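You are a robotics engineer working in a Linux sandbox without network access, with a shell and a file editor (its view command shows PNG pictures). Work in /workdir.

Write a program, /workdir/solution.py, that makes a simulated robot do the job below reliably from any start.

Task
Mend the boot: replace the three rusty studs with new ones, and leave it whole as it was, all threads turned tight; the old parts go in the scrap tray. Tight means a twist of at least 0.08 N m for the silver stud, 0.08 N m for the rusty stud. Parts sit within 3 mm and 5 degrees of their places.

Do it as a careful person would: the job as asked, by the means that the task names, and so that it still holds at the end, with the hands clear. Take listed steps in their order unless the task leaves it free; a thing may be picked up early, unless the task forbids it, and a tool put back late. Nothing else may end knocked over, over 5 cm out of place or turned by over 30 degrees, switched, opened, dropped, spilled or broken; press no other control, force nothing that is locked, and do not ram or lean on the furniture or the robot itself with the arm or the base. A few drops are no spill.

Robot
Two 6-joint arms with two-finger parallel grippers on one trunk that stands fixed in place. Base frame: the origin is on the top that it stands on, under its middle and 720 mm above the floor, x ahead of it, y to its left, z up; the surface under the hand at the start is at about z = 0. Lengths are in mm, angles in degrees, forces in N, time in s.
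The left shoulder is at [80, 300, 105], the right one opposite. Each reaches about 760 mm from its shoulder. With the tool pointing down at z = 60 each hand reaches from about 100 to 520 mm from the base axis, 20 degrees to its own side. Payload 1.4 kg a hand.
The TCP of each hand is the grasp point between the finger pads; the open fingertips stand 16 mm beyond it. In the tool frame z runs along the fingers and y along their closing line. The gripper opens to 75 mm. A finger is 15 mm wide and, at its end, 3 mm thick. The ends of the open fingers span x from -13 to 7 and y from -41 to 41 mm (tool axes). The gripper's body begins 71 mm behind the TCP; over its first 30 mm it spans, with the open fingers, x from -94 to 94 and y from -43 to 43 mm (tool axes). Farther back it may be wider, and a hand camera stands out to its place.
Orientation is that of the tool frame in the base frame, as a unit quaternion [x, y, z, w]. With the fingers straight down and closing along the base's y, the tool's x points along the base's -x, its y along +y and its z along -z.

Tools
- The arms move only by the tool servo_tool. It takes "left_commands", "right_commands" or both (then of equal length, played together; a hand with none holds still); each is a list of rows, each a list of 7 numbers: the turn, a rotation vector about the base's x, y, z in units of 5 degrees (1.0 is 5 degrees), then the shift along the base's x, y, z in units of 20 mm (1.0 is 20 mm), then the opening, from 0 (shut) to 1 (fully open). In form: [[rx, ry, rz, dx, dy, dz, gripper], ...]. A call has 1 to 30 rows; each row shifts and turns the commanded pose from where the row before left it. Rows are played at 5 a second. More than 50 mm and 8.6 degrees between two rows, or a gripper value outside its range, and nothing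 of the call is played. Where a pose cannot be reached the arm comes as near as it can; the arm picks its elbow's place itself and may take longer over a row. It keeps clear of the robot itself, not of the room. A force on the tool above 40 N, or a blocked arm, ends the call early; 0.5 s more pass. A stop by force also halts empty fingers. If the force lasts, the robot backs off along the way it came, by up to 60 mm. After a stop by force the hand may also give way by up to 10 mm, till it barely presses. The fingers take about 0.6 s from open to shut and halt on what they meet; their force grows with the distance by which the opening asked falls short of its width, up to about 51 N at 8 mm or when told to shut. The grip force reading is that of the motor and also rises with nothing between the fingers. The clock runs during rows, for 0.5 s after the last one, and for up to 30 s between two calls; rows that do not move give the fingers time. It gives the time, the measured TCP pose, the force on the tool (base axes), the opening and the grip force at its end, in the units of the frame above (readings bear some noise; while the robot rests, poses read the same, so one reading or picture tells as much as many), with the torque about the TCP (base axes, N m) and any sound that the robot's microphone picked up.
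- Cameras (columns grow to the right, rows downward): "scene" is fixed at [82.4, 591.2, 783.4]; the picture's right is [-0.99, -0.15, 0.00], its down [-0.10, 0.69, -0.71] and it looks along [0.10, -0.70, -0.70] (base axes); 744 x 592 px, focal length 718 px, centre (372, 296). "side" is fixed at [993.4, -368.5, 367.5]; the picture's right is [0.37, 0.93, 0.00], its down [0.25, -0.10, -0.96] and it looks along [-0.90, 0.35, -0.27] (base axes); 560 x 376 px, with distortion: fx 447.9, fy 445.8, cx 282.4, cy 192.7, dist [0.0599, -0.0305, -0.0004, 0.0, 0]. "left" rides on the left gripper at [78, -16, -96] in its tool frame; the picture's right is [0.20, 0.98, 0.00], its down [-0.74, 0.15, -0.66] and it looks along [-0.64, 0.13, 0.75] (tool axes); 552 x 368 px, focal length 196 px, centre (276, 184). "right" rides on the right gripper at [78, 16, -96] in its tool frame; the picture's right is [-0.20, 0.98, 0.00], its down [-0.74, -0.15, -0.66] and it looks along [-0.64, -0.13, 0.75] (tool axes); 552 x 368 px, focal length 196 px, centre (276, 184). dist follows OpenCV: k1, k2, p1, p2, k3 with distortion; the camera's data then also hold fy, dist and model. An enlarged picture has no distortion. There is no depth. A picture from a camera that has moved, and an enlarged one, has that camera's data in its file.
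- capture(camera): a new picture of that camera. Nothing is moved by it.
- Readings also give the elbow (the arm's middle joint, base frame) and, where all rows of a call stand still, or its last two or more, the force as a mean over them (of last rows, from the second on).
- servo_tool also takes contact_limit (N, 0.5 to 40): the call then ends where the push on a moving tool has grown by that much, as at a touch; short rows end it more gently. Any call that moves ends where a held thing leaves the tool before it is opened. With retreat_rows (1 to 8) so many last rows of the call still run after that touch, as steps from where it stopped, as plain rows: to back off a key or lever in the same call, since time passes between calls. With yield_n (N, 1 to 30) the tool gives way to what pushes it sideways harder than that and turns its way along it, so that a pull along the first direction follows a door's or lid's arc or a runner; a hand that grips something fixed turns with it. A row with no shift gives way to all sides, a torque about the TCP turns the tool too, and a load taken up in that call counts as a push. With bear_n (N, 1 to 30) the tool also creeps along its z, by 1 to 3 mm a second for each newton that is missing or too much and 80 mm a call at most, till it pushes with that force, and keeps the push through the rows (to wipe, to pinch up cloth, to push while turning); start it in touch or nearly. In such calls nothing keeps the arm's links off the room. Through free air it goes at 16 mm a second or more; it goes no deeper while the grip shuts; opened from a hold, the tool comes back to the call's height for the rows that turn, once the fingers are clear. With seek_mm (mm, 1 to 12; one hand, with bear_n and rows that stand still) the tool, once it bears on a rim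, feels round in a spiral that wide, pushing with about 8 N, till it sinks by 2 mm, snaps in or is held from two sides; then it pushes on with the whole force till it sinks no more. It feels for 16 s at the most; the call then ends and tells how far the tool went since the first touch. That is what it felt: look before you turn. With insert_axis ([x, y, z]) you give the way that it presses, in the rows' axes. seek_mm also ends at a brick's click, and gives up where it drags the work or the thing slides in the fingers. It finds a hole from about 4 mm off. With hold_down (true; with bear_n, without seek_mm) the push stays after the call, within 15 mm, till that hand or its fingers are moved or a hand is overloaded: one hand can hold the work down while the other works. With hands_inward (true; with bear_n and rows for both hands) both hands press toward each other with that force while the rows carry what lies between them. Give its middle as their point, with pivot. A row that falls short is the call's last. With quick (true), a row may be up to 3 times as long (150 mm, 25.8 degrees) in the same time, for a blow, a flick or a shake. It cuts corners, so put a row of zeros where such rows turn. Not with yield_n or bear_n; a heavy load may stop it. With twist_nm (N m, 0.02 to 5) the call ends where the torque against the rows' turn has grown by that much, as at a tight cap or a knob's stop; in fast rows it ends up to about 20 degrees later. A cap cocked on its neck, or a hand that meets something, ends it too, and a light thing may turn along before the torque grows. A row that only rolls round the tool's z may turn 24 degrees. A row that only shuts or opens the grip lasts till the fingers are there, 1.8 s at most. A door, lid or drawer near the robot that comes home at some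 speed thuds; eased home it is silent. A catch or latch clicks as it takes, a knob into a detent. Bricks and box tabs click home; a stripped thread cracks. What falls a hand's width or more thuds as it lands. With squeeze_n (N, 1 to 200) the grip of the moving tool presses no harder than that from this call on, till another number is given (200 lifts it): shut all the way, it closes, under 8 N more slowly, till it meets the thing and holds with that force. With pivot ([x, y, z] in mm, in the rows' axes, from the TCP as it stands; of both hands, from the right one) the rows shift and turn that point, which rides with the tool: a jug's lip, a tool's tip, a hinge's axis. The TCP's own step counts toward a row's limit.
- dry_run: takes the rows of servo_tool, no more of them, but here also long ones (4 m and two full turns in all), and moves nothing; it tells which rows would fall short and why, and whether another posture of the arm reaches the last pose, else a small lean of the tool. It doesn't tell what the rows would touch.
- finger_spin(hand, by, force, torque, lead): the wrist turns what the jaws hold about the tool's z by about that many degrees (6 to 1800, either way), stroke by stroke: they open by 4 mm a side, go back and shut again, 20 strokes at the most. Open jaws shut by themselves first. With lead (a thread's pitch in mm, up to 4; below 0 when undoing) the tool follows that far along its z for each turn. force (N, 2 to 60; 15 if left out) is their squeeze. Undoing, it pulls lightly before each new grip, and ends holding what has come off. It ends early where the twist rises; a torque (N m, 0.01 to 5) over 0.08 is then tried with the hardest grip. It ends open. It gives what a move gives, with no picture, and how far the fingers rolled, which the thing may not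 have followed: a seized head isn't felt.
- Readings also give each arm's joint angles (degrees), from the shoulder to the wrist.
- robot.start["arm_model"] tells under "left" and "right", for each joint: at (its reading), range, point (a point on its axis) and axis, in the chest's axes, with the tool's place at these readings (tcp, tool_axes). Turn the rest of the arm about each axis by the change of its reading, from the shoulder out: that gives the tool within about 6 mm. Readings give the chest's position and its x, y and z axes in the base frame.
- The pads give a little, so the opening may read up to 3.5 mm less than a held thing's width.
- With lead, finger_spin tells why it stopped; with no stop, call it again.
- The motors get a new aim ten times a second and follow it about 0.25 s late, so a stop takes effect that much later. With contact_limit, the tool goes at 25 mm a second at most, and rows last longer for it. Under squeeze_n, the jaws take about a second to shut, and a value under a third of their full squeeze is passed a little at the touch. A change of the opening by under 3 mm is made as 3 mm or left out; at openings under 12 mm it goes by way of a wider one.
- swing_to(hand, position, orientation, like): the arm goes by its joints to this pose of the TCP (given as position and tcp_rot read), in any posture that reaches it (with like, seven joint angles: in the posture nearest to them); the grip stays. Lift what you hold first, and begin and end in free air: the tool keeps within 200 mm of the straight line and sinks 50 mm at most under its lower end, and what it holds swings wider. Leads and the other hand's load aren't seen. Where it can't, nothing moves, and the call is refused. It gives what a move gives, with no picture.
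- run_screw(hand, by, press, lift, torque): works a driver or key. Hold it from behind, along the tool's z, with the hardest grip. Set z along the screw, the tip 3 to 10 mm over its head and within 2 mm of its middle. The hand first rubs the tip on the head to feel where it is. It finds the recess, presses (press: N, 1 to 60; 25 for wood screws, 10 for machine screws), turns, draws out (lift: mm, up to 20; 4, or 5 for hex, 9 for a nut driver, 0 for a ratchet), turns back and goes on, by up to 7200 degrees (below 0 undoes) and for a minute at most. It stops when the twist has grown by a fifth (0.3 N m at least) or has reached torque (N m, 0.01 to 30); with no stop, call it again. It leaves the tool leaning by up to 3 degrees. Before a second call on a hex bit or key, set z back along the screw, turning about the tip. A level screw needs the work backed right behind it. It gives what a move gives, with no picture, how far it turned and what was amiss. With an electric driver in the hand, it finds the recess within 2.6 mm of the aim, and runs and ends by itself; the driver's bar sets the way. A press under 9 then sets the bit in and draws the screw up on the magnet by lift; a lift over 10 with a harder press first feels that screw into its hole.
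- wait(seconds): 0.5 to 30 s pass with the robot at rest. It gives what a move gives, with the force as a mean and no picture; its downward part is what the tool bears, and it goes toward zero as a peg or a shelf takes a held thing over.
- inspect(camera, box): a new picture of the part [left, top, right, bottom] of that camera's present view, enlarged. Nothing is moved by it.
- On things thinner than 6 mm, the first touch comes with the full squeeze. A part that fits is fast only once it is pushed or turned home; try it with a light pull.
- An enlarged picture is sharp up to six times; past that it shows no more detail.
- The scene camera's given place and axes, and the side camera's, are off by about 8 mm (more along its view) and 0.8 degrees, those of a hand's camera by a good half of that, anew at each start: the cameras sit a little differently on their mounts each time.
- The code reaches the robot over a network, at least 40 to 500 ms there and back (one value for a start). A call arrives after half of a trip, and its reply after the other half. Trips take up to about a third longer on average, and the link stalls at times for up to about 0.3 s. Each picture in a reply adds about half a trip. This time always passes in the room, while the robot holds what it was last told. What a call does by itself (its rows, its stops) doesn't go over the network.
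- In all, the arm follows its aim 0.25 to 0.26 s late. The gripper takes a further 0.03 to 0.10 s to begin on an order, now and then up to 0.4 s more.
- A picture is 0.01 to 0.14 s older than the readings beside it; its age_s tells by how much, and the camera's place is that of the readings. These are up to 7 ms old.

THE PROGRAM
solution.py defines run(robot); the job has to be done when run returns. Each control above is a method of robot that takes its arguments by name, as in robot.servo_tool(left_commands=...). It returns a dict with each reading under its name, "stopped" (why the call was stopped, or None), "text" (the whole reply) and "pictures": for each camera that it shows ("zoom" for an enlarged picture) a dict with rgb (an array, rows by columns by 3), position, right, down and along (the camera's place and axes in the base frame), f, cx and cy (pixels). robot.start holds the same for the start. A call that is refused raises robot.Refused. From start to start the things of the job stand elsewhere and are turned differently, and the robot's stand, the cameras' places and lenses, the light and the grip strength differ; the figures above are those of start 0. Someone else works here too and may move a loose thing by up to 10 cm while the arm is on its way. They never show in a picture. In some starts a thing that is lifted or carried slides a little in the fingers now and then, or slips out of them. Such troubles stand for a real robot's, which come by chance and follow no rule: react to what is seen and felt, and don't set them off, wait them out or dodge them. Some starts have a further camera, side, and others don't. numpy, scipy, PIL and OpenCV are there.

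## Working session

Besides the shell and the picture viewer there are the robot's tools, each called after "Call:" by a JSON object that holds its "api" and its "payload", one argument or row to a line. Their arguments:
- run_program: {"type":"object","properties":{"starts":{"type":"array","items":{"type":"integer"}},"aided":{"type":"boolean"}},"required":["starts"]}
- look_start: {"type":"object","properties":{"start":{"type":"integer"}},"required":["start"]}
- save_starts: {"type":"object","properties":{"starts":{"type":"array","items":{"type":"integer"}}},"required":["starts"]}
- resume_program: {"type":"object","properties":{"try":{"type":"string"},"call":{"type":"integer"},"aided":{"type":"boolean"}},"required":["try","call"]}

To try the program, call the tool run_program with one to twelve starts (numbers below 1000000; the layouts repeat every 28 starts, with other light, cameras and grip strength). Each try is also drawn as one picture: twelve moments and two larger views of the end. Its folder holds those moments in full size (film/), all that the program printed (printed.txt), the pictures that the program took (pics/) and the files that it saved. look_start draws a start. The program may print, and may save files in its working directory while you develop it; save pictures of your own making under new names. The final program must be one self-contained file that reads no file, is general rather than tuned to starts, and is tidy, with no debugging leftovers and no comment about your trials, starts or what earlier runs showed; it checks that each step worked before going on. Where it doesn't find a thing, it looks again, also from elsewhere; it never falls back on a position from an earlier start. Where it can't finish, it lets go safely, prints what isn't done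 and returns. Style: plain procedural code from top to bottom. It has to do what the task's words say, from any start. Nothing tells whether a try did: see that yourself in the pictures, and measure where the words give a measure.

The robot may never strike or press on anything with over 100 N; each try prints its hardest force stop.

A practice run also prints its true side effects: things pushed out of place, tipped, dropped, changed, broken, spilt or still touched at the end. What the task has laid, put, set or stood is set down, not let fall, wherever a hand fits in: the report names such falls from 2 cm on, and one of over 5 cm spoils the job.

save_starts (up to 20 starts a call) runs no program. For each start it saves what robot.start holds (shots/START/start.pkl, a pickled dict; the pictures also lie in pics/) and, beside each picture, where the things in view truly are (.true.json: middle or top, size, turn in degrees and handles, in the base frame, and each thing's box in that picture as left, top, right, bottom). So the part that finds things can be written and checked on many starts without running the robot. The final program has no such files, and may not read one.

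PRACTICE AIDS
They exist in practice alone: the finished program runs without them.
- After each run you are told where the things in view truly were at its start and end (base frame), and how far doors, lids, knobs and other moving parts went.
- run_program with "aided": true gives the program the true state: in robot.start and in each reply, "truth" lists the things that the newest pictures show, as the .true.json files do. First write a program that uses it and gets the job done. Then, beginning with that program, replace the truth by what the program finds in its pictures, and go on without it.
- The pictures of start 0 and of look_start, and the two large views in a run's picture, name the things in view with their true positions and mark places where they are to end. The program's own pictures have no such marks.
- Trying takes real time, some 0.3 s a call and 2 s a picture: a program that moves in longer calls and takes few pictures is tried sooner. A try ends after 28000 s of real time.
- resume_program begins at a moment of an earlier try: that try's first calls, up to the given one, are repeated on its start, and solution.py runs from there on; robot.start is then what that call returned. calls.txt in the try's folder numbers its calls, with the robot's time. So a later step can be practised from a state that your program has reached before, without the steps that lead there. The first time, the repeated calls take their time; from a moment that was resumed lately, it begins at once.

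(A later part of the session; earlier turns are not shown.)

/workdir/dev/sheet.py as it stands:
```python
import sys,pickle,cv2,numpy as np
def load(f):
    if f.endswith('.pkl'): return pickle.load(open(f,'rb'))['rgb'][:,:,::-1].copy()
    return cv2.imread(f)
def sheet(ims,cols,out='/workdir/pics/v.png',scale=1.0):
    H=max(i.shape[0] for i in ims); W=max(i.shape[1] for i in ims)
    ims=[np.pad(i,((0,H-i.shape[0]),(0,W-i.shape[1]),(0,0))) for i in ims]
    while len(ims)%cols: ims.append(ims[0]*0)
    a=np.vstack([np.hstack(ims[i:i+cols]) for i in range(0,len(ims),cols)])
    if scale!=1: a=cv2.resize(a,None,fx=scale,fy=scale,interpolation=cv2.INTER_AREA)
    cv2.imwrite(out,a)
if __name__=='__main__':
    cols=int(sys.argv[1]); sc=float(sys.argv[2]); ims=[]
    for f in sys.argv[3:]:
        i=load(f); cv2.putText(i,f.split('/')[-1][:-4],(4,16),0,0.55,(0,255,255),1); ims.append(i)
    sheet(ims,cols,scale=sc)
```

```bash
cd /workdir && cat src/e_ways.py; sed -n 1,296p src/a_arm.py
```

```text
# ---------------------------------------------------------------- choosing poses and ways

CLEAR_HEIGHT = 155.0        # above the boot's studs and whatever stands round the work
MAST_RADIUS, FOOT_RADIUS, FOOT_HEIGHT = 32.0, 60.0, 170.0
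FEET = {'left': np.array([60, 300, 0]), 'right': np.array([60, -300, 0])}
PLATE_HALF = np.array([40, 105])                    # of the plate under an arm's foot
BARE_RADIUS, CLUTTER_HEIGHT = 240.0, 50.0           # farther from the right foot, low things may lie about
MOTOR = np.vstack([ring(UP * out, 33, 10)[:, :3] for out in (45, 70, 95, 122)])
PARKED = {'left': (35, 230), 'right': (-10, 200)}   # bearing and distance from the arm's foot


@functools.cache
def hand_points(width):
    """Points on the outside of a gripper, its camera and its wrist, in tool axes."""
    half, lines = width / 2, []
    for side in (-1, 1):
        for y in side * np.array([[half] * 4, [half + 3, half + 8, half + 20, 43]]):
            lines.append(np.c_[[6, 6, 6, -6, -31, -56, -94, -94], y[[2, 1, 0, 0, 1, 2, 2, 3]], [-40, -11, 16, 16, -11, -30, -57, -68]])
    lines += [[[x0, -y, z], [x1, -y, z], [x1, y, z], [x0, y, z], [x0, -y, z]]
              for x0, x1, y, z in ((-94, 8, 43, -68), (-94, 8, 43, -100), (65, 100, 34, -95), (65, 100, 34, -125))]
    corners = [np.array(line, float) for line in lines]
    wrist = [ring(WRIST + UP * z, 36, 12)[:, :3] for z in (-40, 0, 40)]
    return np.vstack(corners + [along_line(line, 6)[:, :3] for line in corners] + wrist)


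def motor_points(hand, p, R):
    """Points on the motor that stands out from the wrist, on the side away from the arm's foot."""
    wrist = p + R @ WRIST
    outward = unit(np.cross(R[:, 2], spin(bearing(hand, wrist))[:, 1]))
    return wrist + MOTOR @ np.array([R[:, 2], np.cross(outward, R[:, 2]), outward])


def outside_box(points, thing, middle, half):
    """Level distance of points from a rectangle in a thing's axes; below zero inside."""
    return (np.abs(((points - thing['p']) @ thing['R'])[..., :2] - middle) - half).max(axis=-1)


def outside_sole(points):
    x, y, _ = np.moveaxis((points - BOOT['p']) @ BOOT['R'], -1, 0)
    return np.maximum(np.abs(y) - np.interp(x, *SOLE.T), np.abs(x) - SOLE[-1, 0])


def seat(k, height=0.0):
    return BOOT['p'] + BOOT['R'] @ SEATS[k] + UP * height


def ground(p):
    """Height of what a stud at p lies on."""
    if p[2] > SOLE_HEIGHT / 2:
        on_boss = min(np.linalg.norm((p - seat(k))[:2]) for k in range(len(SEATS))) < BOSS_RADIUS
        return SOLE_HEIGHT + BOSS_HEIGHT * on_boss
    if outside_box(p, TRAY, 0, TRAY_HALF) < 0:
        return TRAY['p'][2] - TRAY_DEPTH
    if outside_box(p, BOARD, RACK_MIDDLE, RACK_HALF) < 4:
        return BOARD_HEIGHT + RACK_HEIGHT
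    return BOARD_HEIGHT if outside_box(p, BOARD, 0, BOARD_HALF) < 4 else 0.0


def room(hand, p, R, width, floor, spare=None, studs=()):
    """The least gap between a hand at this pose and what stands round it, each gap weighed by how well it is known."""
    points, tips = np.vstack([p + hand_points(width) @ R.T, motor_points(hand, p, R)]), p + 16 * R[:, 2]
    z = points[:, 2] - 0.045 * np.maximum(np.linalg.norm(points - tips, axis=1) - 25, 0)

    def off(x, y):
        return np.hypot(points[:, 0] - x, points[:, 1] - y)

    tall = [(off(0, 0) - MAST_RADIUS, np.inf)] + [((off(x, y) - FOOT_RADIUS) / 2, FOOT_HEIGHT) for x, y, _ in FEET.values()]
    tall += [(off(x, y) - np.interp(z, [0, CUP_HEIGHT], [CUP_FOOT, CUP_RADIUS]) - 3, CUP_HEIGHT + 3) for x, y, _ in STATE['cups']]
    seats = [(off(*seat(k)[:2]) - 10, seat(k, 0 if state == 'empty' else 19)[2]) for k, state in enumerate(STATE['seats']) if k != spare]
    if floor >= SOLE_HEIGHT:
        close, low = seats, [(outside_sole(points), SOLE_HEIGHT)]
    else:
        tall += seats + [(outside_sole(points) - 8, SOLE_HEIGHT), (outside_box(points, BOOT, STAND_MIDDLE, STAND_HALF), STAND_HEIGHT)]
        board = outside_box(points, BOARD, 0, BOARD_HALF)
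        known = np.max([BARE_RADIUS - off(*FEET['right'][:2]), 20 - board, 65 - off(*tips[:2])], axis=0) * 3
        close = [(known, CLUTTER_HEIGHT), (np.maximum(known, 8), CUP_HEIGHT)]
        low = [(-np.inf, 0.0), (board, BOARD_HEIGHT), (outside_box(points, BOARD, RACK_MIDDLE, RACK_HALF), BOARD_HEIGHT + RACK_HEIGHT),
               (np.abs(outside_box(points, TRAY, 0, TRAY_HALF - 2)) - 3, TRAY['p'][2]),
               ((np.abs(points - FEET['right'])[:, :2] - PLATE_HALF).max(axis=1), 6.0)]
    low += [(off(x, y) - 12, height + 9) for x, y, height in studs]
    return min([np.maximum(beside, 2 * (z - top)).min() / 2.5 for beside, top in tall]
               + [np.maximum(beside, z - top).min() for beside, top in close]
               + [np.maximum(2 * beside, 2 * (z - top) if top > floor + 1 else 10 * (z - top + 1.5)).min() for beside, top in low])


def body_room(hand, p, R, width):
    """The weighed gap between the arm and the robot's own body at a pose, from a dry run down to it and on toward the arm's foot."""
    if np.linalg.norm((p + R @ WRIST - FEET[hand])[:2]) > 240:
        return np.inf
    goal = solve(hand, p, R)
    try:
        way = [forward(hand, q)[:2] for q in [*np.linspace(raised(hand, joints(hand)), raised(hand, goal), 10), goal]]
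    except Trouble:
        return 0.0
    beyond = [(way[-1][0] + step * unit(unit(FEET[hand] - p) - UP), way[-1][1]) for step in (6, 12, 18, 24)]
    text = call('dry_run', **{f'{hand}_commands': as_rows(hand, way + beyond, width / 75)})['text']
    short = re.search(r'fall short: row ([\d, ]+).*would meet', text)
    steps = [int(row) - len(way) for row in short[1].split(',')] if short else []
    return min((step ** 2 / 3 for step in steps if step >= 0), default=np.inf)


def mistrust(p, R):
    """The cost of a pose for being like those that have led to trouble."""
    return sum(np.clip(35 - max(15, np.linalg.norm(p - p_failed)) - np.linalg.norm(rotvec(R @ R_failed.T)) / 2, 0, 20)
               for p_failed, R_failed in STATE['failed'])


def choose(hand, options, floor, spare=None, studs=(), rise=0.0):
    """The best of the options (cost, p, R, opening) by the room round the hand and its joints' leeway: p, R, opening and merit."""
    options = [(cost + mistrust(p, R), p, R, width) for cost, p, R, width in options]
    best, best_merit = None, -np.inf
    for cost, p, R, width in sorted(options, key=lambda option: option[0]):
        if 10 - cost <= best_merit:
            break
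        gap = min(10.0, room(hand, p, R, width, floor, spare, studs))
        if gap > 0 and gap - cost > best_merit:
            gap = min([gap] + [1.5 * leeway(hand, solve(hand, p + UP * height, R)) + 0.5 for height in {0, rise}])
        if gap > 0 and gap - cost > best_merit:
            gap = min(gap, body_room(hand, p, R, width))
        if gap > 0 and gap - cost > best_merit:
            best, best_merit = (p, R, width, gap - cost), gap - cost
    STATE['chosen'] = [best[:2]] if best else []
    return best


def lowest(hand, q):
    p, R = tool(hand, q)
    return p[2] + (np.array([[6, 0, 25], [-6, 0, 25], [-94, 43, -57], [-94, -43, -57], [100, 32, -95], [100, -32, -95]]) @ R[2]).min()


def raised(hand, q):
    """Joint angles that lift the hand clear of everything."""
    p, R = tool(hand, q)
    return q if lowest(hand, q) > CLEAR_HEIGHT else reaching(hand, p + UP * (CLEAR_HEIGHT - lowest(hand, q)), R, q)


def travel(hand, p, R):
    """Goes up, over everything and down again to a pose, after parking the other hand."""
    other = 'left' if hand == 'right' else 'right'
    if not ARM[other]['parked']:
        park(other)
    go_over(hand, p, R)


def go_over(hand, p, R):
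    ARM[hand]['parked'] = False
    goal = reaching(hand, p, R)
    rise, above = raised(hand, joints(hand)), raised(hand, goal)
    over = between(hand, rise, above)
    for q in over:
        q[2] += max(0, CLEAR_HEIGHT - lowest(hand, q)) / min(-2.0, forward(hand, q)[2][2, 2])
    follow(hand, line(hand, *tool(hand, rise), rate=12) + over + line(hand, *tool(hand, goal), rate=12, start=above), rate=12)
    if (np.abs(lag(hand)) > PLAY + 0.7).any():
        reset_aim(hand)
    if np.linalg.norm(tool(hand)[0] - tool(hand, goal)[0]) > 25:
        raise Trouble(f'the {hand} hand fell short of its place')


def aloft(hand, yaw, distance, turn=0):
    """A pose high above the table at this bearing and distance from an arm's foot, turned so far from looking outward."""
    return FEET[hand] + spin(yaw) @ [distance, 0, CLEAR_HEIGHT + 26], facing(yaw + turn)


def park(hand):
    go_over(hand, *aloft(hand, *PARKED[hand]))
    ARM[hand]['parked'] = True
"""Replaces the three rusty studs of a football boot that stands sole up.

Things are found by fitting the edges of their shapes to the hand cameras' pictures; each sighting of the boot also corrects
the arm's readings. The rusty studs are undone in strokes and laid in the scrap tray. Each new stud is then fetched, stood
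in its hole and turned home. Every step is checked, and begun again where it didn't work. Lengths are in mm, angles in degrees.
"""
import functools
import itertools
import re

import cv2
import numpy as np
from scipy.optimize import least_squares
from scipy.spatial.transform import Rotation

STATE = {}
ARM = {'left': {'slots': np.arange(12)}, 'right': {'slots': np.arange(12, 24)}}


class Trouble(Exception):
    """A step didn't work and has to be begun again."""


# ---------------------------------------------------------------- geometry

UP = np.array([0.0, 0.0, 1.0])
DOWN = np.diag([-1.0, 1.0, -1.0])


def unit(v):
    v = np.asarray(v, float)
    return v / (np.linalg.norm(v) + 1e-12)


def rot(degrees):
    """Rotation matrix of a rotation vector."""
    return cv2.Rodrigues(np.radians(np.asarray(degrees, float)))[0]


def rotvec(R):
    return Rotation.from_matrix(R).as_rotvec(degrees=True)


def spin(yaw):
    return rot([0, 0, yaw])


def facing(yaw, lean=0.0):
    """Tool axes with the camera looking toward yaw, and the fingers leaning that way from straight down."""
    return spin(yaw) @ rot([0, -lean, 0]) @ DOWN


def heading(v):
    return float(np.degrees(np.arctan2(v[1], v[0])))


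def wrap(angle, period=360):
    return (angle + period / 2) % period - period / 2


def turn_onto(a, b):
    """The least rotation that takes the direction a to b."""
    axis = np.cross(unit(a), unit(b))
    return rot(unit(axis) * np.degrees(np.arctan2(np.linalg.norm(axis), unit(a) @ unit(b))))


# ---------------------------------------------------------------- arms

JOINTS = [0, 1, 3, 4, 5, 6]
WRIST = np.array([-45, 0, -167])                        # in tool axes
PLAY = np.array([0.28, 0.65, 0.6, 0.58, 0.47, 0.4])     # degrees by which friction makes each joint trail its aim


def call(name, **arguments):
    try:
        reply = getattr(STATE['robot'], name)(**arguments)
    except STATE['robot'].Refused as refusal:
        raise Trouble(f'{name} was refused: {refusal}') from None
    if 'right_position' in reply:
        STATE['reading'] = reply
    return reply


def reading(hand, name):
    return STATE['reading'][f'{hand}_{name}']


def read_pose(hand):
    return np.array(reading(hand, 'position')), Rotation.from_quat(reading(hand, 'tcp_rot')).as_matrix()


def set_up_arm(hand):
    start = STATE['reading']
    model = {key: np.array(value, float) for key, value in start['arm_model'][hand].items()}
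    ARM[hand].update(model=model, chest=np.array(start['chest position']), limits=model['range'][JOINTS] + [1.2, -1.2],
                     aim=read_pose(hand), sag=np.zeros(6), opening=1.0,
                     offsets=np.zeros(6), shift=np.zeros(3), twist=np.eye(3), parked=False)
    ARM[hand]['sighted at'] = joints(hand)


def forward(hand, q):
    """Tool pose and Jacobian (per degree) at the joint angles q."""
    model = ARM[hand]['model']
    R, t, axes, points = np.eye(3), ARM[hand]['chest'], np.zeros((6, 3)), np.zeros((6, 3))
    for i, j in enumerate(JOINTS):
        axes[i], points[i] = R @ unit(model['axis'][j]), R @ model['point'][j] + t
        T = rot(axes[i] * (q[i] - model['at'][j]))
        R, t = T @ R, T @ (t - points[i]) + points[i]
    p = R @ model['tcp'] + t
    return p, R @ model['tool_axes'].T, np.vstack([np.radians(np.cross(axes, p - points)).T, axes.T])


def inverse(hand, p, R, q):
    """Joint angles near q for a tool pose; NaN where there are none."""
    q = np.array(q, float)
    for _ in range(30):
        p_now, R_now, J = forward(hand, q)
        error = np.r_[p - p_now, rotvec(R @ R_now.T)]
        if np.abs(error).max() < 0.01:
            return q
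        step = np.linalg.solve(J.T @ J + 1e-4 * np.eye(6), J.T @ error)
        q += step * min(1.0, 25 / np.abs(step).max())
    return np.full(6, np.nan)


def joints(hand):
    q = np.array(reading(hand, 'joint angles'))[JOINTS]
    fine = inverse(hand, *read_pose(hand), q)
    return fine if np.abs(fine - q).max() < 1 else q


def tool(hand, q=None):
    """Where the tool is believed to be truly: the readings with the corrections found by sight."""
    arm = ARM[hand]
    p, R, _ = forward(hand, (joints(hand) if q is None else q) + arm['offsets'])
    return p + arm['shift'], arm['twist'] @ R


def posture(hand, p, R):
    """Rough joint angles for a tool pose."""
    turn = bearing(hand, p + R @ WRIST)
    pitch, swing, roll = Rotation.from_matrix(spin(-turn) @ R @ DOWN).as_euler('YXZ', degrees=True)
    mirror = ARM[hand]['model']['axis'][0][2]
    return np.array([mirror * turn, 10, 105, 65 + pitch, 90 - mirror * swing, -mirror * roll])


def solve(hand, p, R, near=None):
    """Joint readings at which the tool truly has this pose."""
    arm = ARM[hand]
    near = posture(hand, p, R) if near is None else near
    return inverse(hand, p - arm['shift'], arm['twist'].T @ R, near + arm['offsets']) - arm['offsets']


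def reaching(hand, p, R, near=None):
    """Joint readings for a pose. Where the joints' limits forbid it, the tool turns away by as little as will do."""
    def misfit(q):
        p_now, R_now = tool(hand, q)
        return np.r_[p_now - p, 0.1 * rotvec(R_now @ R.T)]

    near = posture(hand, p, R) if near is None else near
    exact, limits = solve(hand, p, R, near), (ARM[hand]['limits'] + [0.5, -0.5]).T
    if leeway(hand, exact) > 0.5:
        return exact
    nearest = least_squares(misfit, np.clip(near, *limits), bounds=limits, method='dogbox', x_scale=10.0, ftol=1e-5, xtol=1e-5)
    if np.linalg.norm(nearest.fun[:3]) > 15:
        raise Trouble('a place is out of reach')
    return nearest.x


def leeway(hand, q):
    """Degrees left to the nearest joint limit."""
    limits = ARM[hand]['limits']
    return -180.0 if np.isnan(q).any() else min((q - limits[:, 0]).min(), (limits[:, 1] - q).min())


def bearing(hand, p):
    return heading(p - ARM[hand]['model']['point'][0])


def lag(hand):
    """Degrees by which the joints trail their aim."""
    now = joints(hand)
    return np.nan_to_num(inverse(hand, *ARM[hand]['aim'], now) - now)


def reset_aim(hand):
    """Makes the measured pose the commanded one, which is no longer known once the arm has had to give way."""
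    ARM[hand].update(aim=read_pose(hand), sag=np.zeros(6))
    call('swing_to', hand=hand, position=reading(hand, 'position'), orientation=reading(hand, 'tcp_rot'),
         like=reading(hand, 'joint angles'))


def as_rows(hand, aims, opening):
    """The rows that take a hand's aim through these poses."""
    return [np.round(np.r_[rotvec(R @ R0.T) / 5, (p - p0) / 20, opening], 5).tolist()
            for (p0, R0), (p, R) in zip([ARM[hand]['aim']] + aims, aims)]


def send(hand, aims, rest=0, **options):
    """Plays the poses in aims as rows. Tells whether the twist that was watched for ended them."""
    arm = ARM[hand]
    aims = list(aims) + [aims[-1]] * rest
    for first in range(0, len(aims), 30):
        part = aims[first:first + 30]
        reply = call('servo_tool', **{f'{hand}_commands': as_rows(hand, part, arm['opening'])}, **options)
        arm['aim'] = part[-1]
        if reply['stopped'] or 'now the measured' in reply['text']:
            arm['aim'] = read_pose(hand)
        elif 'out of reach' in reply['text']:
            reset_aim(hand)
            raise Trouble(f'the {hand} hand could not go where it was sent')
        if reply['stopped']:
            if 'twist_nm' in options and 'torque grew' in reply['stopped']:
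                return True
            raise Trouble(reply['stopped'])
    return False


def follow(hand, path, speed=30.0, rate=7.5, free=True, share=0.9, **options):
    """Takes the joints along a path, each led by its play so that friction doesn't bend the way."""
    arm, start = ARM[hand], joints(hand)
    limits = arm['limits']
    aims, before, lead = [arm['aim']], start, np.zeros(6)
    if rate > 8:
        options['quick'] = True
    for q in path:
        lead = np.where(np.abs(q - before) > 0.04, share * PLAY * np.sign(q - before), 0.7 * lead)
        p, R, _ = forward(hand, np.clip(q + lead + arm['sag'], *limits.T))
        p0, R0 = aims[-1]
        turn = rotvec(R @ R0.T)
        parts = int(max(np.linalg.norm(p - p0) / (speed + 12), np.linalg.norm(turn) / (rate + 3 if rate > 8 else 8.5))) + 1
        aims += [(p0 + (p - p0) * i / parts, rot(turn * i / parts) @ R0) for i in range(1, parts + 1)]
        before = q
    stopped = send(hand, aims[1:], **options)
    if free and not stopped:
        behind = lag(hand)
        moved = (np.abs(joints(hand) - start) > 0.25) & (np.abs(lead) == share * PLAY)
        sag = np.where(moved, 0.6 * arm['sag'] + 0.4 * (behind - lead / share), arm['sag'])
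        arm['sag'] = np.clip(np.clip(sag, behind - PLAY, behind + PLAY), -1.2, 1.2)
    return stopped


def line(hand, p, R, speed=30.0, rate=7.0, start=None):
    """Joint path for a straight way to a pose."""
    q = joints(hand) if start is None else start
    p0, R0 = tool(hand, q)
    turn = rotvec(R @ R0.T)
    count = int(max(np.linalg.norm(p - p0) / speed, np.linalg.norm(turn) / rate)) + 1
    path = []
    for i in range(1, count + 1):
        q = reaching(hand, p0 + (p - p0) * i / count, rot(turn * i / count) @ R0, q)
        path.append(q)
    return path


def move(hand, p, R, speed=30.0, rate=7.0, **options):
    follow(hand, line(hand, p, R, speed, rate), speed, rate, **options)


def between(hand, start, goal):
    """Joint path on which all joints move together."""
    poses = [forward(hand, start + (goal - start) * t) for t in np.linspace(0, 1, 21)]
    pace = max(max(np.linalg.norm(b[0] - a[0]) / 30, np.linalg.norm(rotvec(b[1] @ a[1].T)) / 12)
               for a, b in zip(poses, poses[1:]))
    return list(np.linspace(start, goal, int(20 * pace) + 2)[1:])


def settle(hand, p, R, point, within, tries):
    """Brings a point of the tool (tool axes) to p, with the tool about at R, by small steps of as few joints as will do."""
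    for _ in range(tries):
        q = joints(hand)
        p_now, R_now = tool(hand, q)
        error = np.r_[p - p_now - R_now @ point, rotvec(R @ R_now.T)]
        if np.linalg.norm(error[:3]) < within and np.linalg.norm(error[3:]) < 2.5:
            return
        J = forward(hand, q)[2]
        J[:3] += np.radians(np.cross(J[3:].T, R_now @ point)).T
        weight = np.array([1, 1, 1, 0.25, 0.25, 0.25])
        used = np.ones(6, bool)
        for _ in range(3):
            A = J * used * weight[:, None]
            step = np.linalg.solve(A.T @ A + 0.01 * np.eye(6), A.T @ (error * weight))
            used &= np.abs(step) > 0.07
        follow(hand, [q + 0.8 * step * used], share=0.7)


def open_to(hand, width):
    ARM[hand]['opening'] = min(1.0, width / 75)
    send(hand, [ARM[hand]['aim']], rest=1)


def shut(hand, squeeze):
    """Shuts the fingers and returns the width that they reach."""
    ARM[hand]['opening'] = 0.0
    send(hand, [ARM[hand]['aim']], rest=2, squeeze_n=squeeze)
    return reading(hand, 'grip_width')
```

```bash
cd /workdir && sed -n 665,800p runs/044_start486/log.txt | grep -v "settle\|move(\|go_over\|shut(" | cut -c1-250 | sed -E 's/^ ?([0-9]+) +[0-9]+ +/\1 /'
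```

```text
641 > lay_down()
643 spot(board, pic) = True [267.2,-252.4,8.0] 
643 spot(scrap tray, pic) = True [313.9,-253.4,30.0] 
643 cups ([236.3,-472.4,91.6])
644 measure_held() = pic ([-3.0,1.4,12.9], <y-228 z[0.65,-0.74,0.17]>) world ([201.9,-325.7,166.8], <y-142 z[-0.77,-0.61,-0.2]>)TRUE silver [221.0, -320.0, 168.0] yaw-51.0 tilt101 z[156.0, 179.0] 
659 plan_laying(list10, list9) = ([193.1,-268.3,39.9], <y-59 z[-0.21,0.04,-0.98]>)  
660 > set_down([193.1,-268.3,39.9], <y-59 z[-0.21,0.04,-0.98]>)
667 < set_down = ([192.3,-270.0,26.5], <y-191 z[-0.98,0.19,0.05]>)  
668 lying_stud([192.3,-270.0,26.5], <y-191 z[-0.98,0.19,0.05]>, 22, [0.0,0.0,0.0]) = {p=[193.9,-269.6,28.6] R=<y-191 z[-0.98,0.19,0.01]> quality=0.54 high=2.08 rusty=False} TRUE silver [216.0, -264.0, 27.0] yaw-99.0 tilt90 z[18.0, 35.0] 
668 < lay_down = {p=[193.9,-269.6,28.6] R=<y-191 z[-0.98,0.19,0.01]> rusty=False quality=0.54 high=2.08 drift=[0.0,0.0,2.1]}  
668 > pick_up({p=[193.9,-269.6,28.6] R=<y-191 z[-0.98,0.19,0.01]> rusty=False quality=0.54 high=2.08 drift=[0.0,0.0,2.1]})
674 plan_grip({p=[193.9,-269.6,28.6] R=<y-191 z[-0.98,0.19,0.01]> rusty=False quality=0.54 high=2.08 drift=[0.0,0.0,2.1]}) = ([194.7,-268.8,41.0], <y-251 z[-0.2,-0.07,-0.98]>, 38)  
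677 reset right [0.7,0.9,0.0,-0.5,-0.2,1.2] -> [-0.0,-0.0,0.0,-0.1,-0.0,-0.1] moved [-0.3,-0.2,0.2] 
678 lying_stud([193.9,-269.6,28.6], <y-191 z[-0.98,0.19,0.01]>, 20, [0.0,0.0,2.1]) = {p=[193.7,-275.1,27.8] R=<y-191 z[-0.98,0.18,0.01]> quality=0.56 high=1.26 rusty=False} TRUE silver [216.0, -264.0, 27.0] yaw-99.0 tilt90 z[18.0, 35.0] 
680 plan_grip({p=[193.7,-275.1,27.8] R=<y-191 z[-0.98,0.18,0.01]> rusty=False quality=0.56 high=1.26 drift=[-0.3,-5.5,1.3]}, <y-251 z[-0.2,-0.07,-0.98]>) = ([194.5,-274.3,40.2], <y-250 z[-0.2,-0.07,-0.98]>, 38)  
682 lying_stud([193.7,-275.1,27.8], <y-191 z[-0.98,0.18,0.01]>, 14, [-0.3,-5.5,1.3]) = {p=[193.3,-275.5,27.5] R=<y-191 z[-0.98,0.18,0.01]> quality=0.56 high=0.90 rusty=False} TRUE silver [216.0, -264.0, 27.0] yaw-99.0 tilt90 z[18.0, 35.0] 
684 plan_grip({p=[193.3,-275.5,27.5] R=<y-191 z[-0.98,0.18,0.01]> rusty=False quality=0.56 high=0.90 drift=[-0.6,-5.8,0.9]}, <y-250 z[-0.2,-0.07,-0.98]>) = ([194.1,-274.7,39.8], <y-251 z[-0.2,-0.07,-0.98]>, 38)  
691 measure_held() = pic ([0.6,-1.6,13.3], <y-54 z[-0.59,0.76,0.28]>) world ([195.3,-274.3,52.3], <y-197 z[-0.95,0.28,-0.12]>)TRUE silver [218.0, -263.0, 51.0] yaw-106.0 tilt98 z[41.0, 62.0] 
691 plan_standing(3) = None  
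691 > lay_down()
693 spot(board, pic) = True [267.6,-254.4,8.0] 
693 spot(scrap tray, pic) = True [313.2,-258.8,30.0] 
693 cups ([235.1,-474.0,91.8])
694 measure_held() = pic ([0.4,-1.6,13.5], <y-55 z[-0.58,0.76,0.29]>) world ([199.8,-326.6,166.8], <y45 z[0.71,0.65,-0.26]>)TRUE silver [221.0, -318.0, 167.0] yaw136.0 tilt106 z[154.0, 181.0] 
709 plan_laying(list10, list9) = ([196.2,-272.5,40.0], <y-243 z[-0.33,0.07,-0.94]>)  
710 > set_down([196.2,-272.5,40.0], <y-243 z[-0.33,0.07,-0.94]>)
717 < set_down = ([193.3,-271.0,27.2], <y-192 z[-0.98,0.21,0.06]>)  
718 lying_stud([193.3,-271.0,27.2], <y-192 z[-0.98,0.21,0.06]>, 22, [0.0,0.0,0.0]) = {p=[194.7,-270.3,27.5] R=<y-193 z[-0.97,0.23,0.02]> quality=0.59 high=0.87 rusty=False} TRUE silver [218.0, -260.0, 27.0] yaw-102.0 tilt90 z[18.0, 35.0] 
718 < lay_down = {p=[194.7,-270.3,27.5] R=<y-193 z[-0.97,0.23,0.02]> rusty=False quality=0.59 high=0.87 drift=[0.0,0.0,0.9]}  
718 > pick_up({p=[194.7,-270.3,27.5] R=<y-193 z[-0.97,0.23,0.02]> rusty=False quality=0.59 high=0.87 drift=[0.0,0.0,0.9]})
723 plan_grip({p=[194.7,-270.3,27.5] R=<y-193 z[-0.97,0.23,0.02]> rusty=False quality=0.59 high=0.87 drift=[0.0,0.0,0.9]}) = ([195.5,-269.5,39.8], <y-253 z[-0.2,-0.06,-0.98]>, 38)  
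726 lying_stud([194.7,-270.3,27.5], <y-193 z[-0.97,0.23,0.02]>, 20, [0.0,0.0,0.9]) = {p=[195.2,-271.1,26.6] R=<y-193 z[-0.97,0.23,0.01]> quality=0.58 high=0.08 rusty=False} TRUE silver [218.0, -260.0, 27.0] yaw-102.0 tilt90 z[18.0, 35.0] 
728 plan_grip({p=[195.2,-271.1,26.6] R=<y-193 z[-0.97,0.23,0.01]> rusty=False quality=0.58 high=0.08 drift=[0.6,-0.8,0.1]}, <y-253 z[-0.2,-0.06,-0.98]>) = ([196.1,-270.3,39.0], <y-253 z[-0.2,-0.06,-0.98]>, 38)  
730 lying_stud([195.2,-271.1,26.6], <y-193 z[-0.97,0.23,0.01]>, 14, [0.6,-0.8,0.1]) = {p=[195.2,-271.5,27.3] R=<y-194 z[-0.97,0.23,0.01]> quality=0.59 high=0.78 rusty=False} TRUE silver [218.0, -260.0, 27.0] yaw-102.0 tilt90 z[18.0, 35.0] 
732 plan_grip({p=[195.2,-271.5,27.3] R=<y-194 z[-0.97,0.23,0.01]> rusty=False quality=0.59 high=0.78 drift=[0.5,-1.3,0.8]}, <y-253 z[-0.2,-0.06,-0.98]>) = ([196.0,-270.8,39.7], <y-254 z[-0.2,-0.06,-0.98]>, 38)  
739 measure_held() = pic ([2.2,-1.4,9.6], <y-50 z[-0.65,0.72,0.25]>) world ([196.2,-272.9,52.1], <y-204 z[-0.91,0.41,-0.1]>)TRUE silver [219.0, -262.0, 51.0] yaw-114.0 tilt97 z[41.0, 61.0] 
739 plan_standing(3) = None  
739 > lay_down()
741 spot(board, pic) = True [268.0,-254.4,8.0] 
741 spot(scrap tray, pic) = True [313.7,-258.8,30.0] 
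741 cups ([235.6,-473.9,91.8])
742 measure_held() = pic ([1.6,-1.7,10.3], <y-49 z[-0.66,0.71,0.26]>) world ([199.3,-325.3,169.7], <y39 z[0.78,0.59,-0.22]>)TRUE silver [220.0, -317.0, 171.0] yaw131.0 tilt104 z[158.0, 184.0] 
758 plan_laying(list10, list9) = ([194.2,-272.0,37.9], <y74 z[-0.16,0.27,-0.95]>)  
759 > set_down([194.2,-272.0,37.9], <y74 z[-0.16,0.27,-0.95]>)
766 < set_down = ([194.2,-271.7,26.8], <y-240 z[-0.51,0.86,0.05]>)  
767 lying_stud([194.2,-271.7,26.8], <y-240 z[-0.51,0.86,0.05]>, 22, [0.0,0.0,0.0]) = {p=[194.9,-270.8,27.0] R=<y-240 z[-0.5,0.87,0.03]> quality=0.58 high=0.39 rusty=False} TRUE silver [219.0, -261.0, 27.0] yaw-149.0 tilt90 z[18.0, 35.0] 
767 < lay_down = {p=[194.9,-270.8,27.0] R=<y-240 z[-0.5,0.87,0.03]> rusty=False quality=0.58 high=0.39 drift=[0.0,0.0,0.4]}  
767 > pick_up({p=[194.9,-270.8,27.0] R=<y-240 z[-0.5,0.87,0.03]> rusty=False quality=0.58 high=0.39 drift=[0.0,0.0,0.4]})
770 plan_grip({p=[194.9,-270.8,27.0] R=<y-240 z[-0.5,0.87,0.03]> rusty=False quality=0.58 high=0.39 drift=[0.0,0.0,0.4]}) = ([196.1,-270.4,39.4], <y75 z[-0.2,0.05,-0.98]>, 36)  
773 lying_stud([194.9,-270.8,27.0], <y-240 z[-0.5,0.87,0.03]>, 20, [0.0,0.0,0.4]) = {p=[195.7,-272.1,26.5] R=<y-240 z[-0.5,0.87,0.02]> quality=0.56 high=-0.08 rusty=False} TRUE silver [219.0, -261.0, 27.0] yaw-149.0 tilt90 z[18.0, 35.0] 
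775 plan_grip({p=[195.7,-272.1,26.5] R=<y-240 z[-0.5,0.87,0.02]> rusty=False quality=0.56 high=-0.08 drift=[0.8,-1.3,-0.1]}, <y75 z[-0.2,0.05,-0.98]>) = ([196.9,-271.7,38.9], <y75 z[-0.2,0.05,-0.98]>, 36)  
777 lying_stud([195.7,-272.1,26.5], <y-240 z[-0.5,0.87,0.02]>, 14, [0.8,-1.3,-0.1]) = {p=[195.0,-273.0,27.1] R=<y-240 z[-0.5,0.87,0.02]> quality=0.64 high=0.55 rusty=False} TRUE silver [219.0, -261.0, 27.0] yaw-149.0 tilt90 z[18.0, 35.0] 
779 plan_grip({p=[195.0,-273.0,27.1] R=<y-240 z[-0.5,0.87,0.02]> rusty=False quality=0.64 high=0.55 drift=[0.1,-2.2,0.6]}, <y75 z[-0.2,0.05,-0.98]>) = ([196.2,-272.6,39.5], <y75 z[-0.2,0.05,-0.98]>, 36)  
785 measure_held() = pic ([-0.4,-1.4,10.7], <y-45 z[-0.71,0.69,0.15]>) world ([195.0,-272.7,49.1], <y-241 z[-0.49,0.87,0.0]>)TRUE silver [219.0, -262.0, 49.0] yaw-150.0 tilt91 z[40.0, 58.0] 
785 plan_standing(3) = None  
785 > lay_down()
787 spot(board, pic) = True [268.4,-255.3,8.0] 
787 spot(scrap tray, pic) = True [314.0,-259.6,30.0] 
787 cups ([235.6,-474.5,92.3])
788 measure_held() = pic ([-0.7,-1.5,11.1], <y-45 z[-0.72,0.68,0.15]>) world ([199.9,-326.0,169.8], <y35 z[0.83,0.54,-0.12]>)TRUE silver [220.0, -317.0, 171.0] yaw126.0 tilt97 z[160.0, 183.0] 
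803 plan_laying(list10, list9) = ([190.3,-311.0,37.7], <y-263 z[-0.16,0.13,-0.98]>)  cpu2
804 > set_down([190.3,-311.0,37.7], <y-263 z[-0.16,0.13,-0.98]>)
812 < set_down = ([188.6,-308.8,25.4], <y-220 z[-0.77,0.64,0.05]>)  
813 lying_stud([188.6,-308.8,25.4], <y-220 z[-0.77,0.64,0.05]>, 22, [0.0,0.0,0.0]) = {p=[190.0,-308.7,26.9] R=<y-220 z[-0.77,0.64,0.02]> quality=0.60 high=0.34 rusty=False} TRUE silver [214.0, -299.0, 27.0] yaw-129.0 tilt90 z[18.0, 35.0] 
813 < lay_down = {p=[190.0,-308.7,26.9] R=<y-220 z[-0.77,0.64,0.02]> rusty=False quality=0.60 high=0.34 drift=[0.0,0.0,0.3]}  
813 > pick_up({p=[190.0,-308.7,26.9] R=<y-220 z[-0.77,0.64,0.02]> rusty=False quality=0.60 high=0.34 drift=[0.0,0.0,0.3]})
821 plan_grip({p=[190.0,-308.7,26.9] R=<y-220 z[-0.77,0.64,0.02]> rusty=False quality=0.60 high=0.34 drift=[0.0,0.0,0.3]}) = ([191.5,-307.2,39.2], <y-70 z[-0.2,-0.07,-0.98]>, 35)  
824 lying_stud([190.0,-308.7,26.9], <y-220 z[-0.77,0.64,0.02]>, 20, [0.0,0.0,0.3]) = {p=[192.0,-304.9,27.6] R=<y-221 z[-0.76,0.65,0.05]> quality=0.58 high=0.95 rusty=False} TRUE silver [214.0, -299.0, 27.0] yaw-129.0 tilt90 z[18.0, 35.0] 
828 plan_grip({p=[192.0,-304.9,27.6] R=<y-221 z[-0.76,0.65,0.05]> rusty=False quality=0.58 high=0.95 drift=[1.9,3.8,1.0]}, <y-70 z[-0.2,-0.07,-0.98]>) = ([193.5,-303.4,39.9], <y-70 z[-0.2,-0.07,-0.98]>, 35)  
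830 lying_stud([192.0,-304.9,27.6], <y-221 z[-0.76,0.65,0.05]>, 14, [1.9,3.8,1.0]) = {p=[191.2,-304.5,28.1] R=<y-219 z[-0.78,0.63,-0.01]> quality=0.59 high=1.55 rusty=False} TRUE silver [214.0, -299.0, 27.0] yaw-129.0 tilt90 z[18.0, 35.0] 
834 plan_grip({p=[191.2,-304.5,28.1] R=<y-219 z[-0.78,0.63,-0.01]> rusty=False quality=0.59 high=1.55 drift=[1.2,4.2,1.6]}, <y-70 z[-0.2,-0.07,-0.98]>) = ([192.7,-303.0,40.3], <y-69 z[-0.19,-0.08,-0.98]>, 34)  
840 measure_held() = pic ([-3.3,0.1,10.7], <y-188 z[0.97,-0.22,0.14]>) world ([189.4,-306.8,53.7], <y-240 z[-0.58,0.81,-0.1]>)TRUE silver [213.0, -299.0, 53.0] yaw-140.0 tilt97 z[41.0, 66.0] 
840 > stand_in_hole(3)
842 reset right [0.4,1.0,-1.4,2.0,-0.2,-0.2] -> [0.1,-0.2,0.1,0.2,-0.1,-0.1] moved [1.4,0.9,-1.0] 
```

```bash
cd /workdir && cat dev/g.py; cat dev/e24.py; ls runs | tail -30
```

```text
import sys,glob,json,pickle,time; sys.path.insert(0,'/workdir/dev')
from sheet import sheet
for f in sorted(glob.glob('/workdir/src/[a-y]_*.py')): exec(compile(open(f).read(), f, 'exec'))
np.set_printoptions(precision=2, suppress=True, linewidth=200)
def L(f): return pickle.load(open(f,'rb'))
def truth(s):
    T={}
    for f in glob.glob(f'/workdir/shots/{s}/pics/*.true.json'):
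        d=json.load(open(f)); d=d if isinstance(d,list) else d.get('things',d)
        for t in d:
            if 'centre' in t: T[(t['name'],tuple(t['centre']))]=t
    return list(T.values())
def setup(s):
    STATE['reading']=L(f'/workdir/shots/{s}/start.pkl')
    for h in ARM: set_up_arm(h)
    T=truth(s)
    for thing,name in ((BOOT,'football boot'),(BOARD,'stud board'),(TRAY,'scrap tray')):
        t=([t for t in T if t['name']==name] or [dict(centre=[900,900],yaw=0)])[0]; thing.update(p=np.r_[t['centre'][:2],thing['height']],R=spin(t['yaw']))
    STATE.update(held=None,seats=['rusty','silver','silver','rusty','rusty','silver'],cups=[],failed=[],spread=FIRST_SPREAD.copy())
    return T
def draw(pic, E, im=None, col=(0, 255, 0), k=1):
    if im is None:
        im = (255 * (pic['rgb'][:, :, ::-1] / 255.) ** 0.75).astype(np.uint8)
        if k != 1: im = cv2.resize(im, None, fx=k, fy=k, interpolation=cv2.INTER_CUBIC)
    for u in project(pic, E[:, :3]) * k: cv2.circle(im, (int(u[0]), int(u[1])), 1 if k > 1 else 0, col, -1)
    return im
def _live(x):
    if isinstance(x, dict): return {k: _live(v) for k, v in x.items()}
    if isinstance(x, tuple) and len(x) == 2 and isinstance(x[0], str) and x[0] == 'FUNC': return globals().get(x[1])
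    return x
def restore(d):
    for name in ('STATE', 'ARM', 'BOOT', 'BOARD', 'TRAY'): globals()[name].update(_live(d[name]))
    STATE['reading']=d['reading']; STATE.setdefault('failed',[])
def load_st(run,n): restore(L(f'/workdir/runs/{run}/st/{n:04d}.pkl'))
def pk(run,n):
    d=L(f'/workdir/runs/{run}/pk/{n:04d}.pkl'); restore(d['state'])
    d['rgb']=cv2.imdecode(d['rgb'],-1); d['hidden']=cv2.imdecode(d['hidden'],-1); return d
def pks(run): return sorted(int(f[-8:-4]) for f in glob.glob(f'/workdir/runs/{run}/pk/*.pkl'))
def bgr(pic,text=''):
    im=(255 * (pic['rgb'][:, :, ::-1] / 255.) ** 0.75).astype(np.uint8); cv2.putText(im,str(text),(4,16),0,0.55,(0,255,255),1); return im
S19 = (2, 8, 9, 10, 12, 15, 16, 21, 23, 26)
body_room=lambda *a: np.inf


def main(robot):
    global body_room
    run_name, n = {495: ('042_start495', 517), 490: ('042_start490', 1262), 486: ('042_start486', 1132)}[int(os.getcwd().split('start')[-1])]
    load_state(robot, run_name, n); STATE['reading'] = robot.start; STATE['failed'] = []
    for hand in ARM: ARM[hand].update(aim=read_pose(hand), opening=1.0, parked=False)
    travel('right', *aloft('right', -10, 140)); shut('right', 10)
    places = [FEET['right'] + spin(yaw) @ [distance, 0, 0] for distance in (160, 180, 200, 225) for yaw in range(-60, 41, 20)]
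    places = [p for p in places if outside_box(p, BOARD, 0, BOARD_HALF) > 25 and outside_sole(p) > 72]
    places += [BOARD['p'] + BOARD['R'] @ np.r_[RACK_MIDDLE + [x, 0], RACK_HEIGHT] for x in (-62, -25, 25, 62)]
    real = body_room
    for place in places:
        out = []
        for f in (lambda *a: np.inf, real):
            body_room = f
            grips = [choose('right', slanting_grips(place + 8.5 * UP, spin(yaw)[:, 0]), place[2], rise=20) for yaw in bearing('right', place) + np.arange(84, 277, 12)]
            out.append(''.join('.' if not g else '-' if g[3] < 0 else str(min(9, int(g[3]))) for g in grips))
        log('TABLE', brief(place.round()), *out)
039_start465
039_start466
039_start467
039_start468
039_start469
039_start470
039_start471
040_start461
040_start462
040_start466
040_start467
041_start461
041_start467
042_start467
042_start486
042_start489
042_start490
042_start491
042_start493
042_start494
042_start495
043_start486
043_start490
043_start495
044_start461
044_start486
044_start489
044_start490
044_start493
044_start495
```

```bash
cd /workdir && for s in 486 490 495; do echo == $s; grep TABLE runs/043_start$s/log.txt | cut -c13-; done; cat src/c_models.py | head -60
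```

```text
== 486
 TABLE [140.0,-439.0,0.0] ................. .................
 TABLE [183.0,-403.0,0.0] ................. .................
 TABLE [150.0,-456.0,0.0] .............2... .............2...
 TABLE [198.0,-416.0,0.0] .............1... .............1...
 TABLE [160.0,-473.0,0.0] .....-......44... .....-......44...
 TABLE [213.0,-429.0,0.0] ................. .................
 TABLE [173.0,-495.0,0.0] ...........14.... ...........14....
 TABLE [232.0,-445.0,0.0] ................. .................
 TABLE [203.0,-184.0,18.0] ..2230.....-4.... ..22-......-4....
 TABLE [199.0,-221.0,18.0] ...42.......-1... ...2........-1...
 TABLE [194.0,-270.0,18.0] ...-............. ...-.............
 TABLE [189.0,-307.0,18.0] .............--.. .............--..
== 490
 TABLE [140.0,-439.0,0.0] ..440............ ..440............
 TABLE [183.0,-403.0,0.0] .3740............ .3740............
 TABLE [210.0,-355.0,0.0] .0.20............ .0.20............
 TABLE [220.0,-300.0,0.0] ............0.... ............0....
 TABLE [210.0,-245.0,0.0] ............0.... ............0....
 TABLE [183.0,-197.0,0.0] ............0240. ............0240.
 TABLE [150.0,-456.0,0.0] ..-53-.......2... ..-53-.......2...
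 TABLE [198.0,-416.0,0.0] ..473-.......2... ..473-.......2...
 TABLE [229.0,-362.0,0.0] ..453-.....-22... ..453-......-2...
 TABLE [240.0,-300.0,0.0] ...1.-.....-3-... ...1.-.....-3-...
 TABLE [229.0,-238.0,0.0] ...........-1.... ...........-1....
 TABLE [198.0,-184.0,0.0] ...-.......-351.. ...-.......-351..
 TABLE [160.0,-473.0,0.0] ...450......44... ...450......04...
 TABLE [213.0,-429.0,0.0] ...760......24... ...760......-4...
 TABLE [248.0,-368.0,0.0] ...760.....054... ...760.....054...
 TABLE [260.0,-300.0,0.0] ..-450.....0-.... ..-450.....0-....
 TABLE [248.0,-232.0,0.0] ...........0-.... ...........0-....
 TABLE [213.0,-171.0,0.0] ....-......067... ....-......067...
 TABLE [173.0,-495.0,0.0] ....44.....45.... ....44.....05....
 TABLE [232.0,-445.0,0.0] ....74.....45.... ....74.....45....
 TABLE [232.0,-155.0,0.0] .....-.....47.... .....-.....47....
 TABLE [314.0,-197.0,18.0] ............765.. ............765..
 TABLE [318.0,-233.0,18.0] .....5......1111. .....5......1111.
 TABLE [323.0,-283.0,18.0] 111116........... 111116...........
 TABLE [326.0,-320.0,18.0] .55572........... .55572...........
== 495
 TABLE [150.0,-456.0,0.0] .............2... .............2...
 TABLE [198.0,-184.0,0.0] ................. .................
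 TABLE [160.0,-473.0,0.0] ............44... ............04...
 TABLE [213.0,-171.0,0.0] ................. .................
 TABLE [173.0,-495.0,0.0] ...........15.... ...........15....
 TABLE [232.0,-155.0,0.0] ................. .................
 TABLE [201.0,-260.0,18.0] ............-.... ............-....
 TABLE [200.0,-297.0,18.0] .--.........--... .--..........-...
 TABLE [199.0,-347.0,18.0] ..32-.......023-. ..32-........-3-.
 TABLE [199.0,-384.0,18.0] ...40.......2440. ...40........040.

# ---------------------------------------------------------------- shapes
# Stud axes: the origin is in the hexagon's middle, z runs to the dome and x to a corner.

HEX_RADIUS, HEX_HALF, TIP = 17 / np.sqrt(3), 4.5, 10.5
DOME = np.array([[7.95, 4.5], [6.1, 11.0], [5.8, 11.9], [4.95, 12.75], [3.6, 13.45], [1.9, 13.9], [0.0, 14.05]])
CORNERS = [spin(a) @ [HEX_RADIUS, 0, -HEX_HALF] for a in range(0, 361, 60)]
FLATS = np.array([spin(a)[:, 0] for a in (30, 90, 150)])
HEX_EDGES = np.vstack([along_line(ends, 1.5, trim=0.6) for a, b in zip(CORNERS, CORNERS[1:])
                       for ends in ([a, b], [a + 2 * HEX_HALF * UP, b + 2 * HEX_HALF * UP], [a, a + 2 * HEX_HALF * UP])])
PROFILE = np.vstack([[[2.5, -TIP], [8.5, -HEX_HALF], [8.5, HEX_HALF]], DOME])
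BALL = np.array([unit(v) for v in grid(np.eye(3), [1] * 3, [1] * 3)])

# Boot axes: the origin is in the middle of the sole's face, x runs to the toe and z up.
SOLE_HEIGHT, BOSS_RADIUS, BOSS_HEIGHT, INSERT_RADIUS = 107.0, 10.75, 7.0, 4.5
STAND_MIDDLE, STAND_HALF, STAND_HEIGHT = np.array([-23, 0]), np.array([104, 56]), 18.0      # of the plate that the boot stands on
SEATS = np.array([[x, side * y, BOSS_HEIGHT] for x, y in ((-98.2, 21.4), (24.4, 29.85), (81.2, 25.9)) for side in (-1, 1)])
WORN = 3                # how many of the seats hold rusty studs
SOLE = np.array([[-131.9, 3.0], [-127.9, 19.5], [-117.6, 30.2], [-105, 33.6], [-93, 35.4], [-60, 34.5], [-30, 34.5], [-21, 35.2],
                 [0, 39.5], [25, 45.35], [59, 46.7], [81, 43.75], [100, 37.2], [111.5, 30.3], [127.3, 14.0], [131.9, 3.0]])
SOLE_RIM = np.c_[np.vstack([SOLE * [1, -1], SOLE[::-1]]), np.zeros(2 * len(SOLE))]
STRIPE = [[-70.2, -4.75, 1.1], [103.8, -4.75, 1.1], [103.8, 4.75, 1.1], [-70.2, 4.75, 1.1]]
BOOT_EDGES = np.vstack([along_line(SOLE_RIM, 3, True), along_line(SOLE_RIM - 5.8 * UP, 3, True), along_line(STRIPE, 2.5, True)]
                       + [ring(boss - UP * drop, BOSS_RADIUS, 30) for boss in SEATS for drop in (0, BOSS_HEIGHT)])

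# Board, tray and cup: the origin is in the middle of the top face or rim.
BOARD_HEIGHT, BOARD_HALF, RACK_HEIGHT, RACK_HALF, RACK_MIDDLE = 8.0, np.array([100, 110]), 10.0, np.array([75, 16]), np.array([0, -72])
TRAY_DEPTH, TRAY_HALF = 18.0, np.array([75, 55])
CUP_HEIGHT, CUP_RADIUS, CUP_FOOT = 95.0, 38.0, 32.0


def extent(axis, direction):
    """How far a stud with this axis reaches from its middle in a direction."""
    along = np.clip(axis @ direction, -1, 1)
    return (PROFILE @ [np.sqrt(1 - along ** 2), along]).max()


def in_stud(points):
    radius, z = np.hypot(points[..., 0], points[..., 1]), points[..., 2]
    hexagon = (np.abs(points @ FLATS.T).max(axis=-1) < 8.42) & (np.abs(z) < HEX_HALF - 0.08)
    dome = (z > 0) & (radius < np.interp(z, DOME[:, 1], DOME[:, 0]) - 0.25)
    return hexagon | dome | ((z > 0.1 - TIP) & (z < 0) & (radius < 2.3))


def stud_model(eye):
    shank = np.array([[2.5, -HEX_HALF], [2.5, -TIP]])
    return unhidden(np.vstack([HEX_EDGES, outline(DOME, eye, 1.5), outline(shank, eye, 1.2)]), eye, in_stud)


def boot_model(eye):
    """The sole with its bosses, the brass inserts of empty seats and the domes of the studs that are known to sit tight."""
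    seated = SEATS[[state in ('rusty', 'silver', 'unknown') for state in STATE['seats']]]

    def inside(points):
        solid = (points[..., 2] < -0.05) & (np.abs(points[..., 1]) < np.interp(points[..., 0], *SOLE.T, left=-1, right=-1) - 0.1)
        for boss, state in zip(SEATS, STATE['seats']):
            x, y, z = np.moveaxis(points - boss, -1, 0)
            solid |= (np.hypot(x, y) < BOSS_RADIUS - 0.15 - 0.25 * np.maximum(z, 0)) & (z < (-0.05 if state == 'empty' else 15))
        return solid
```

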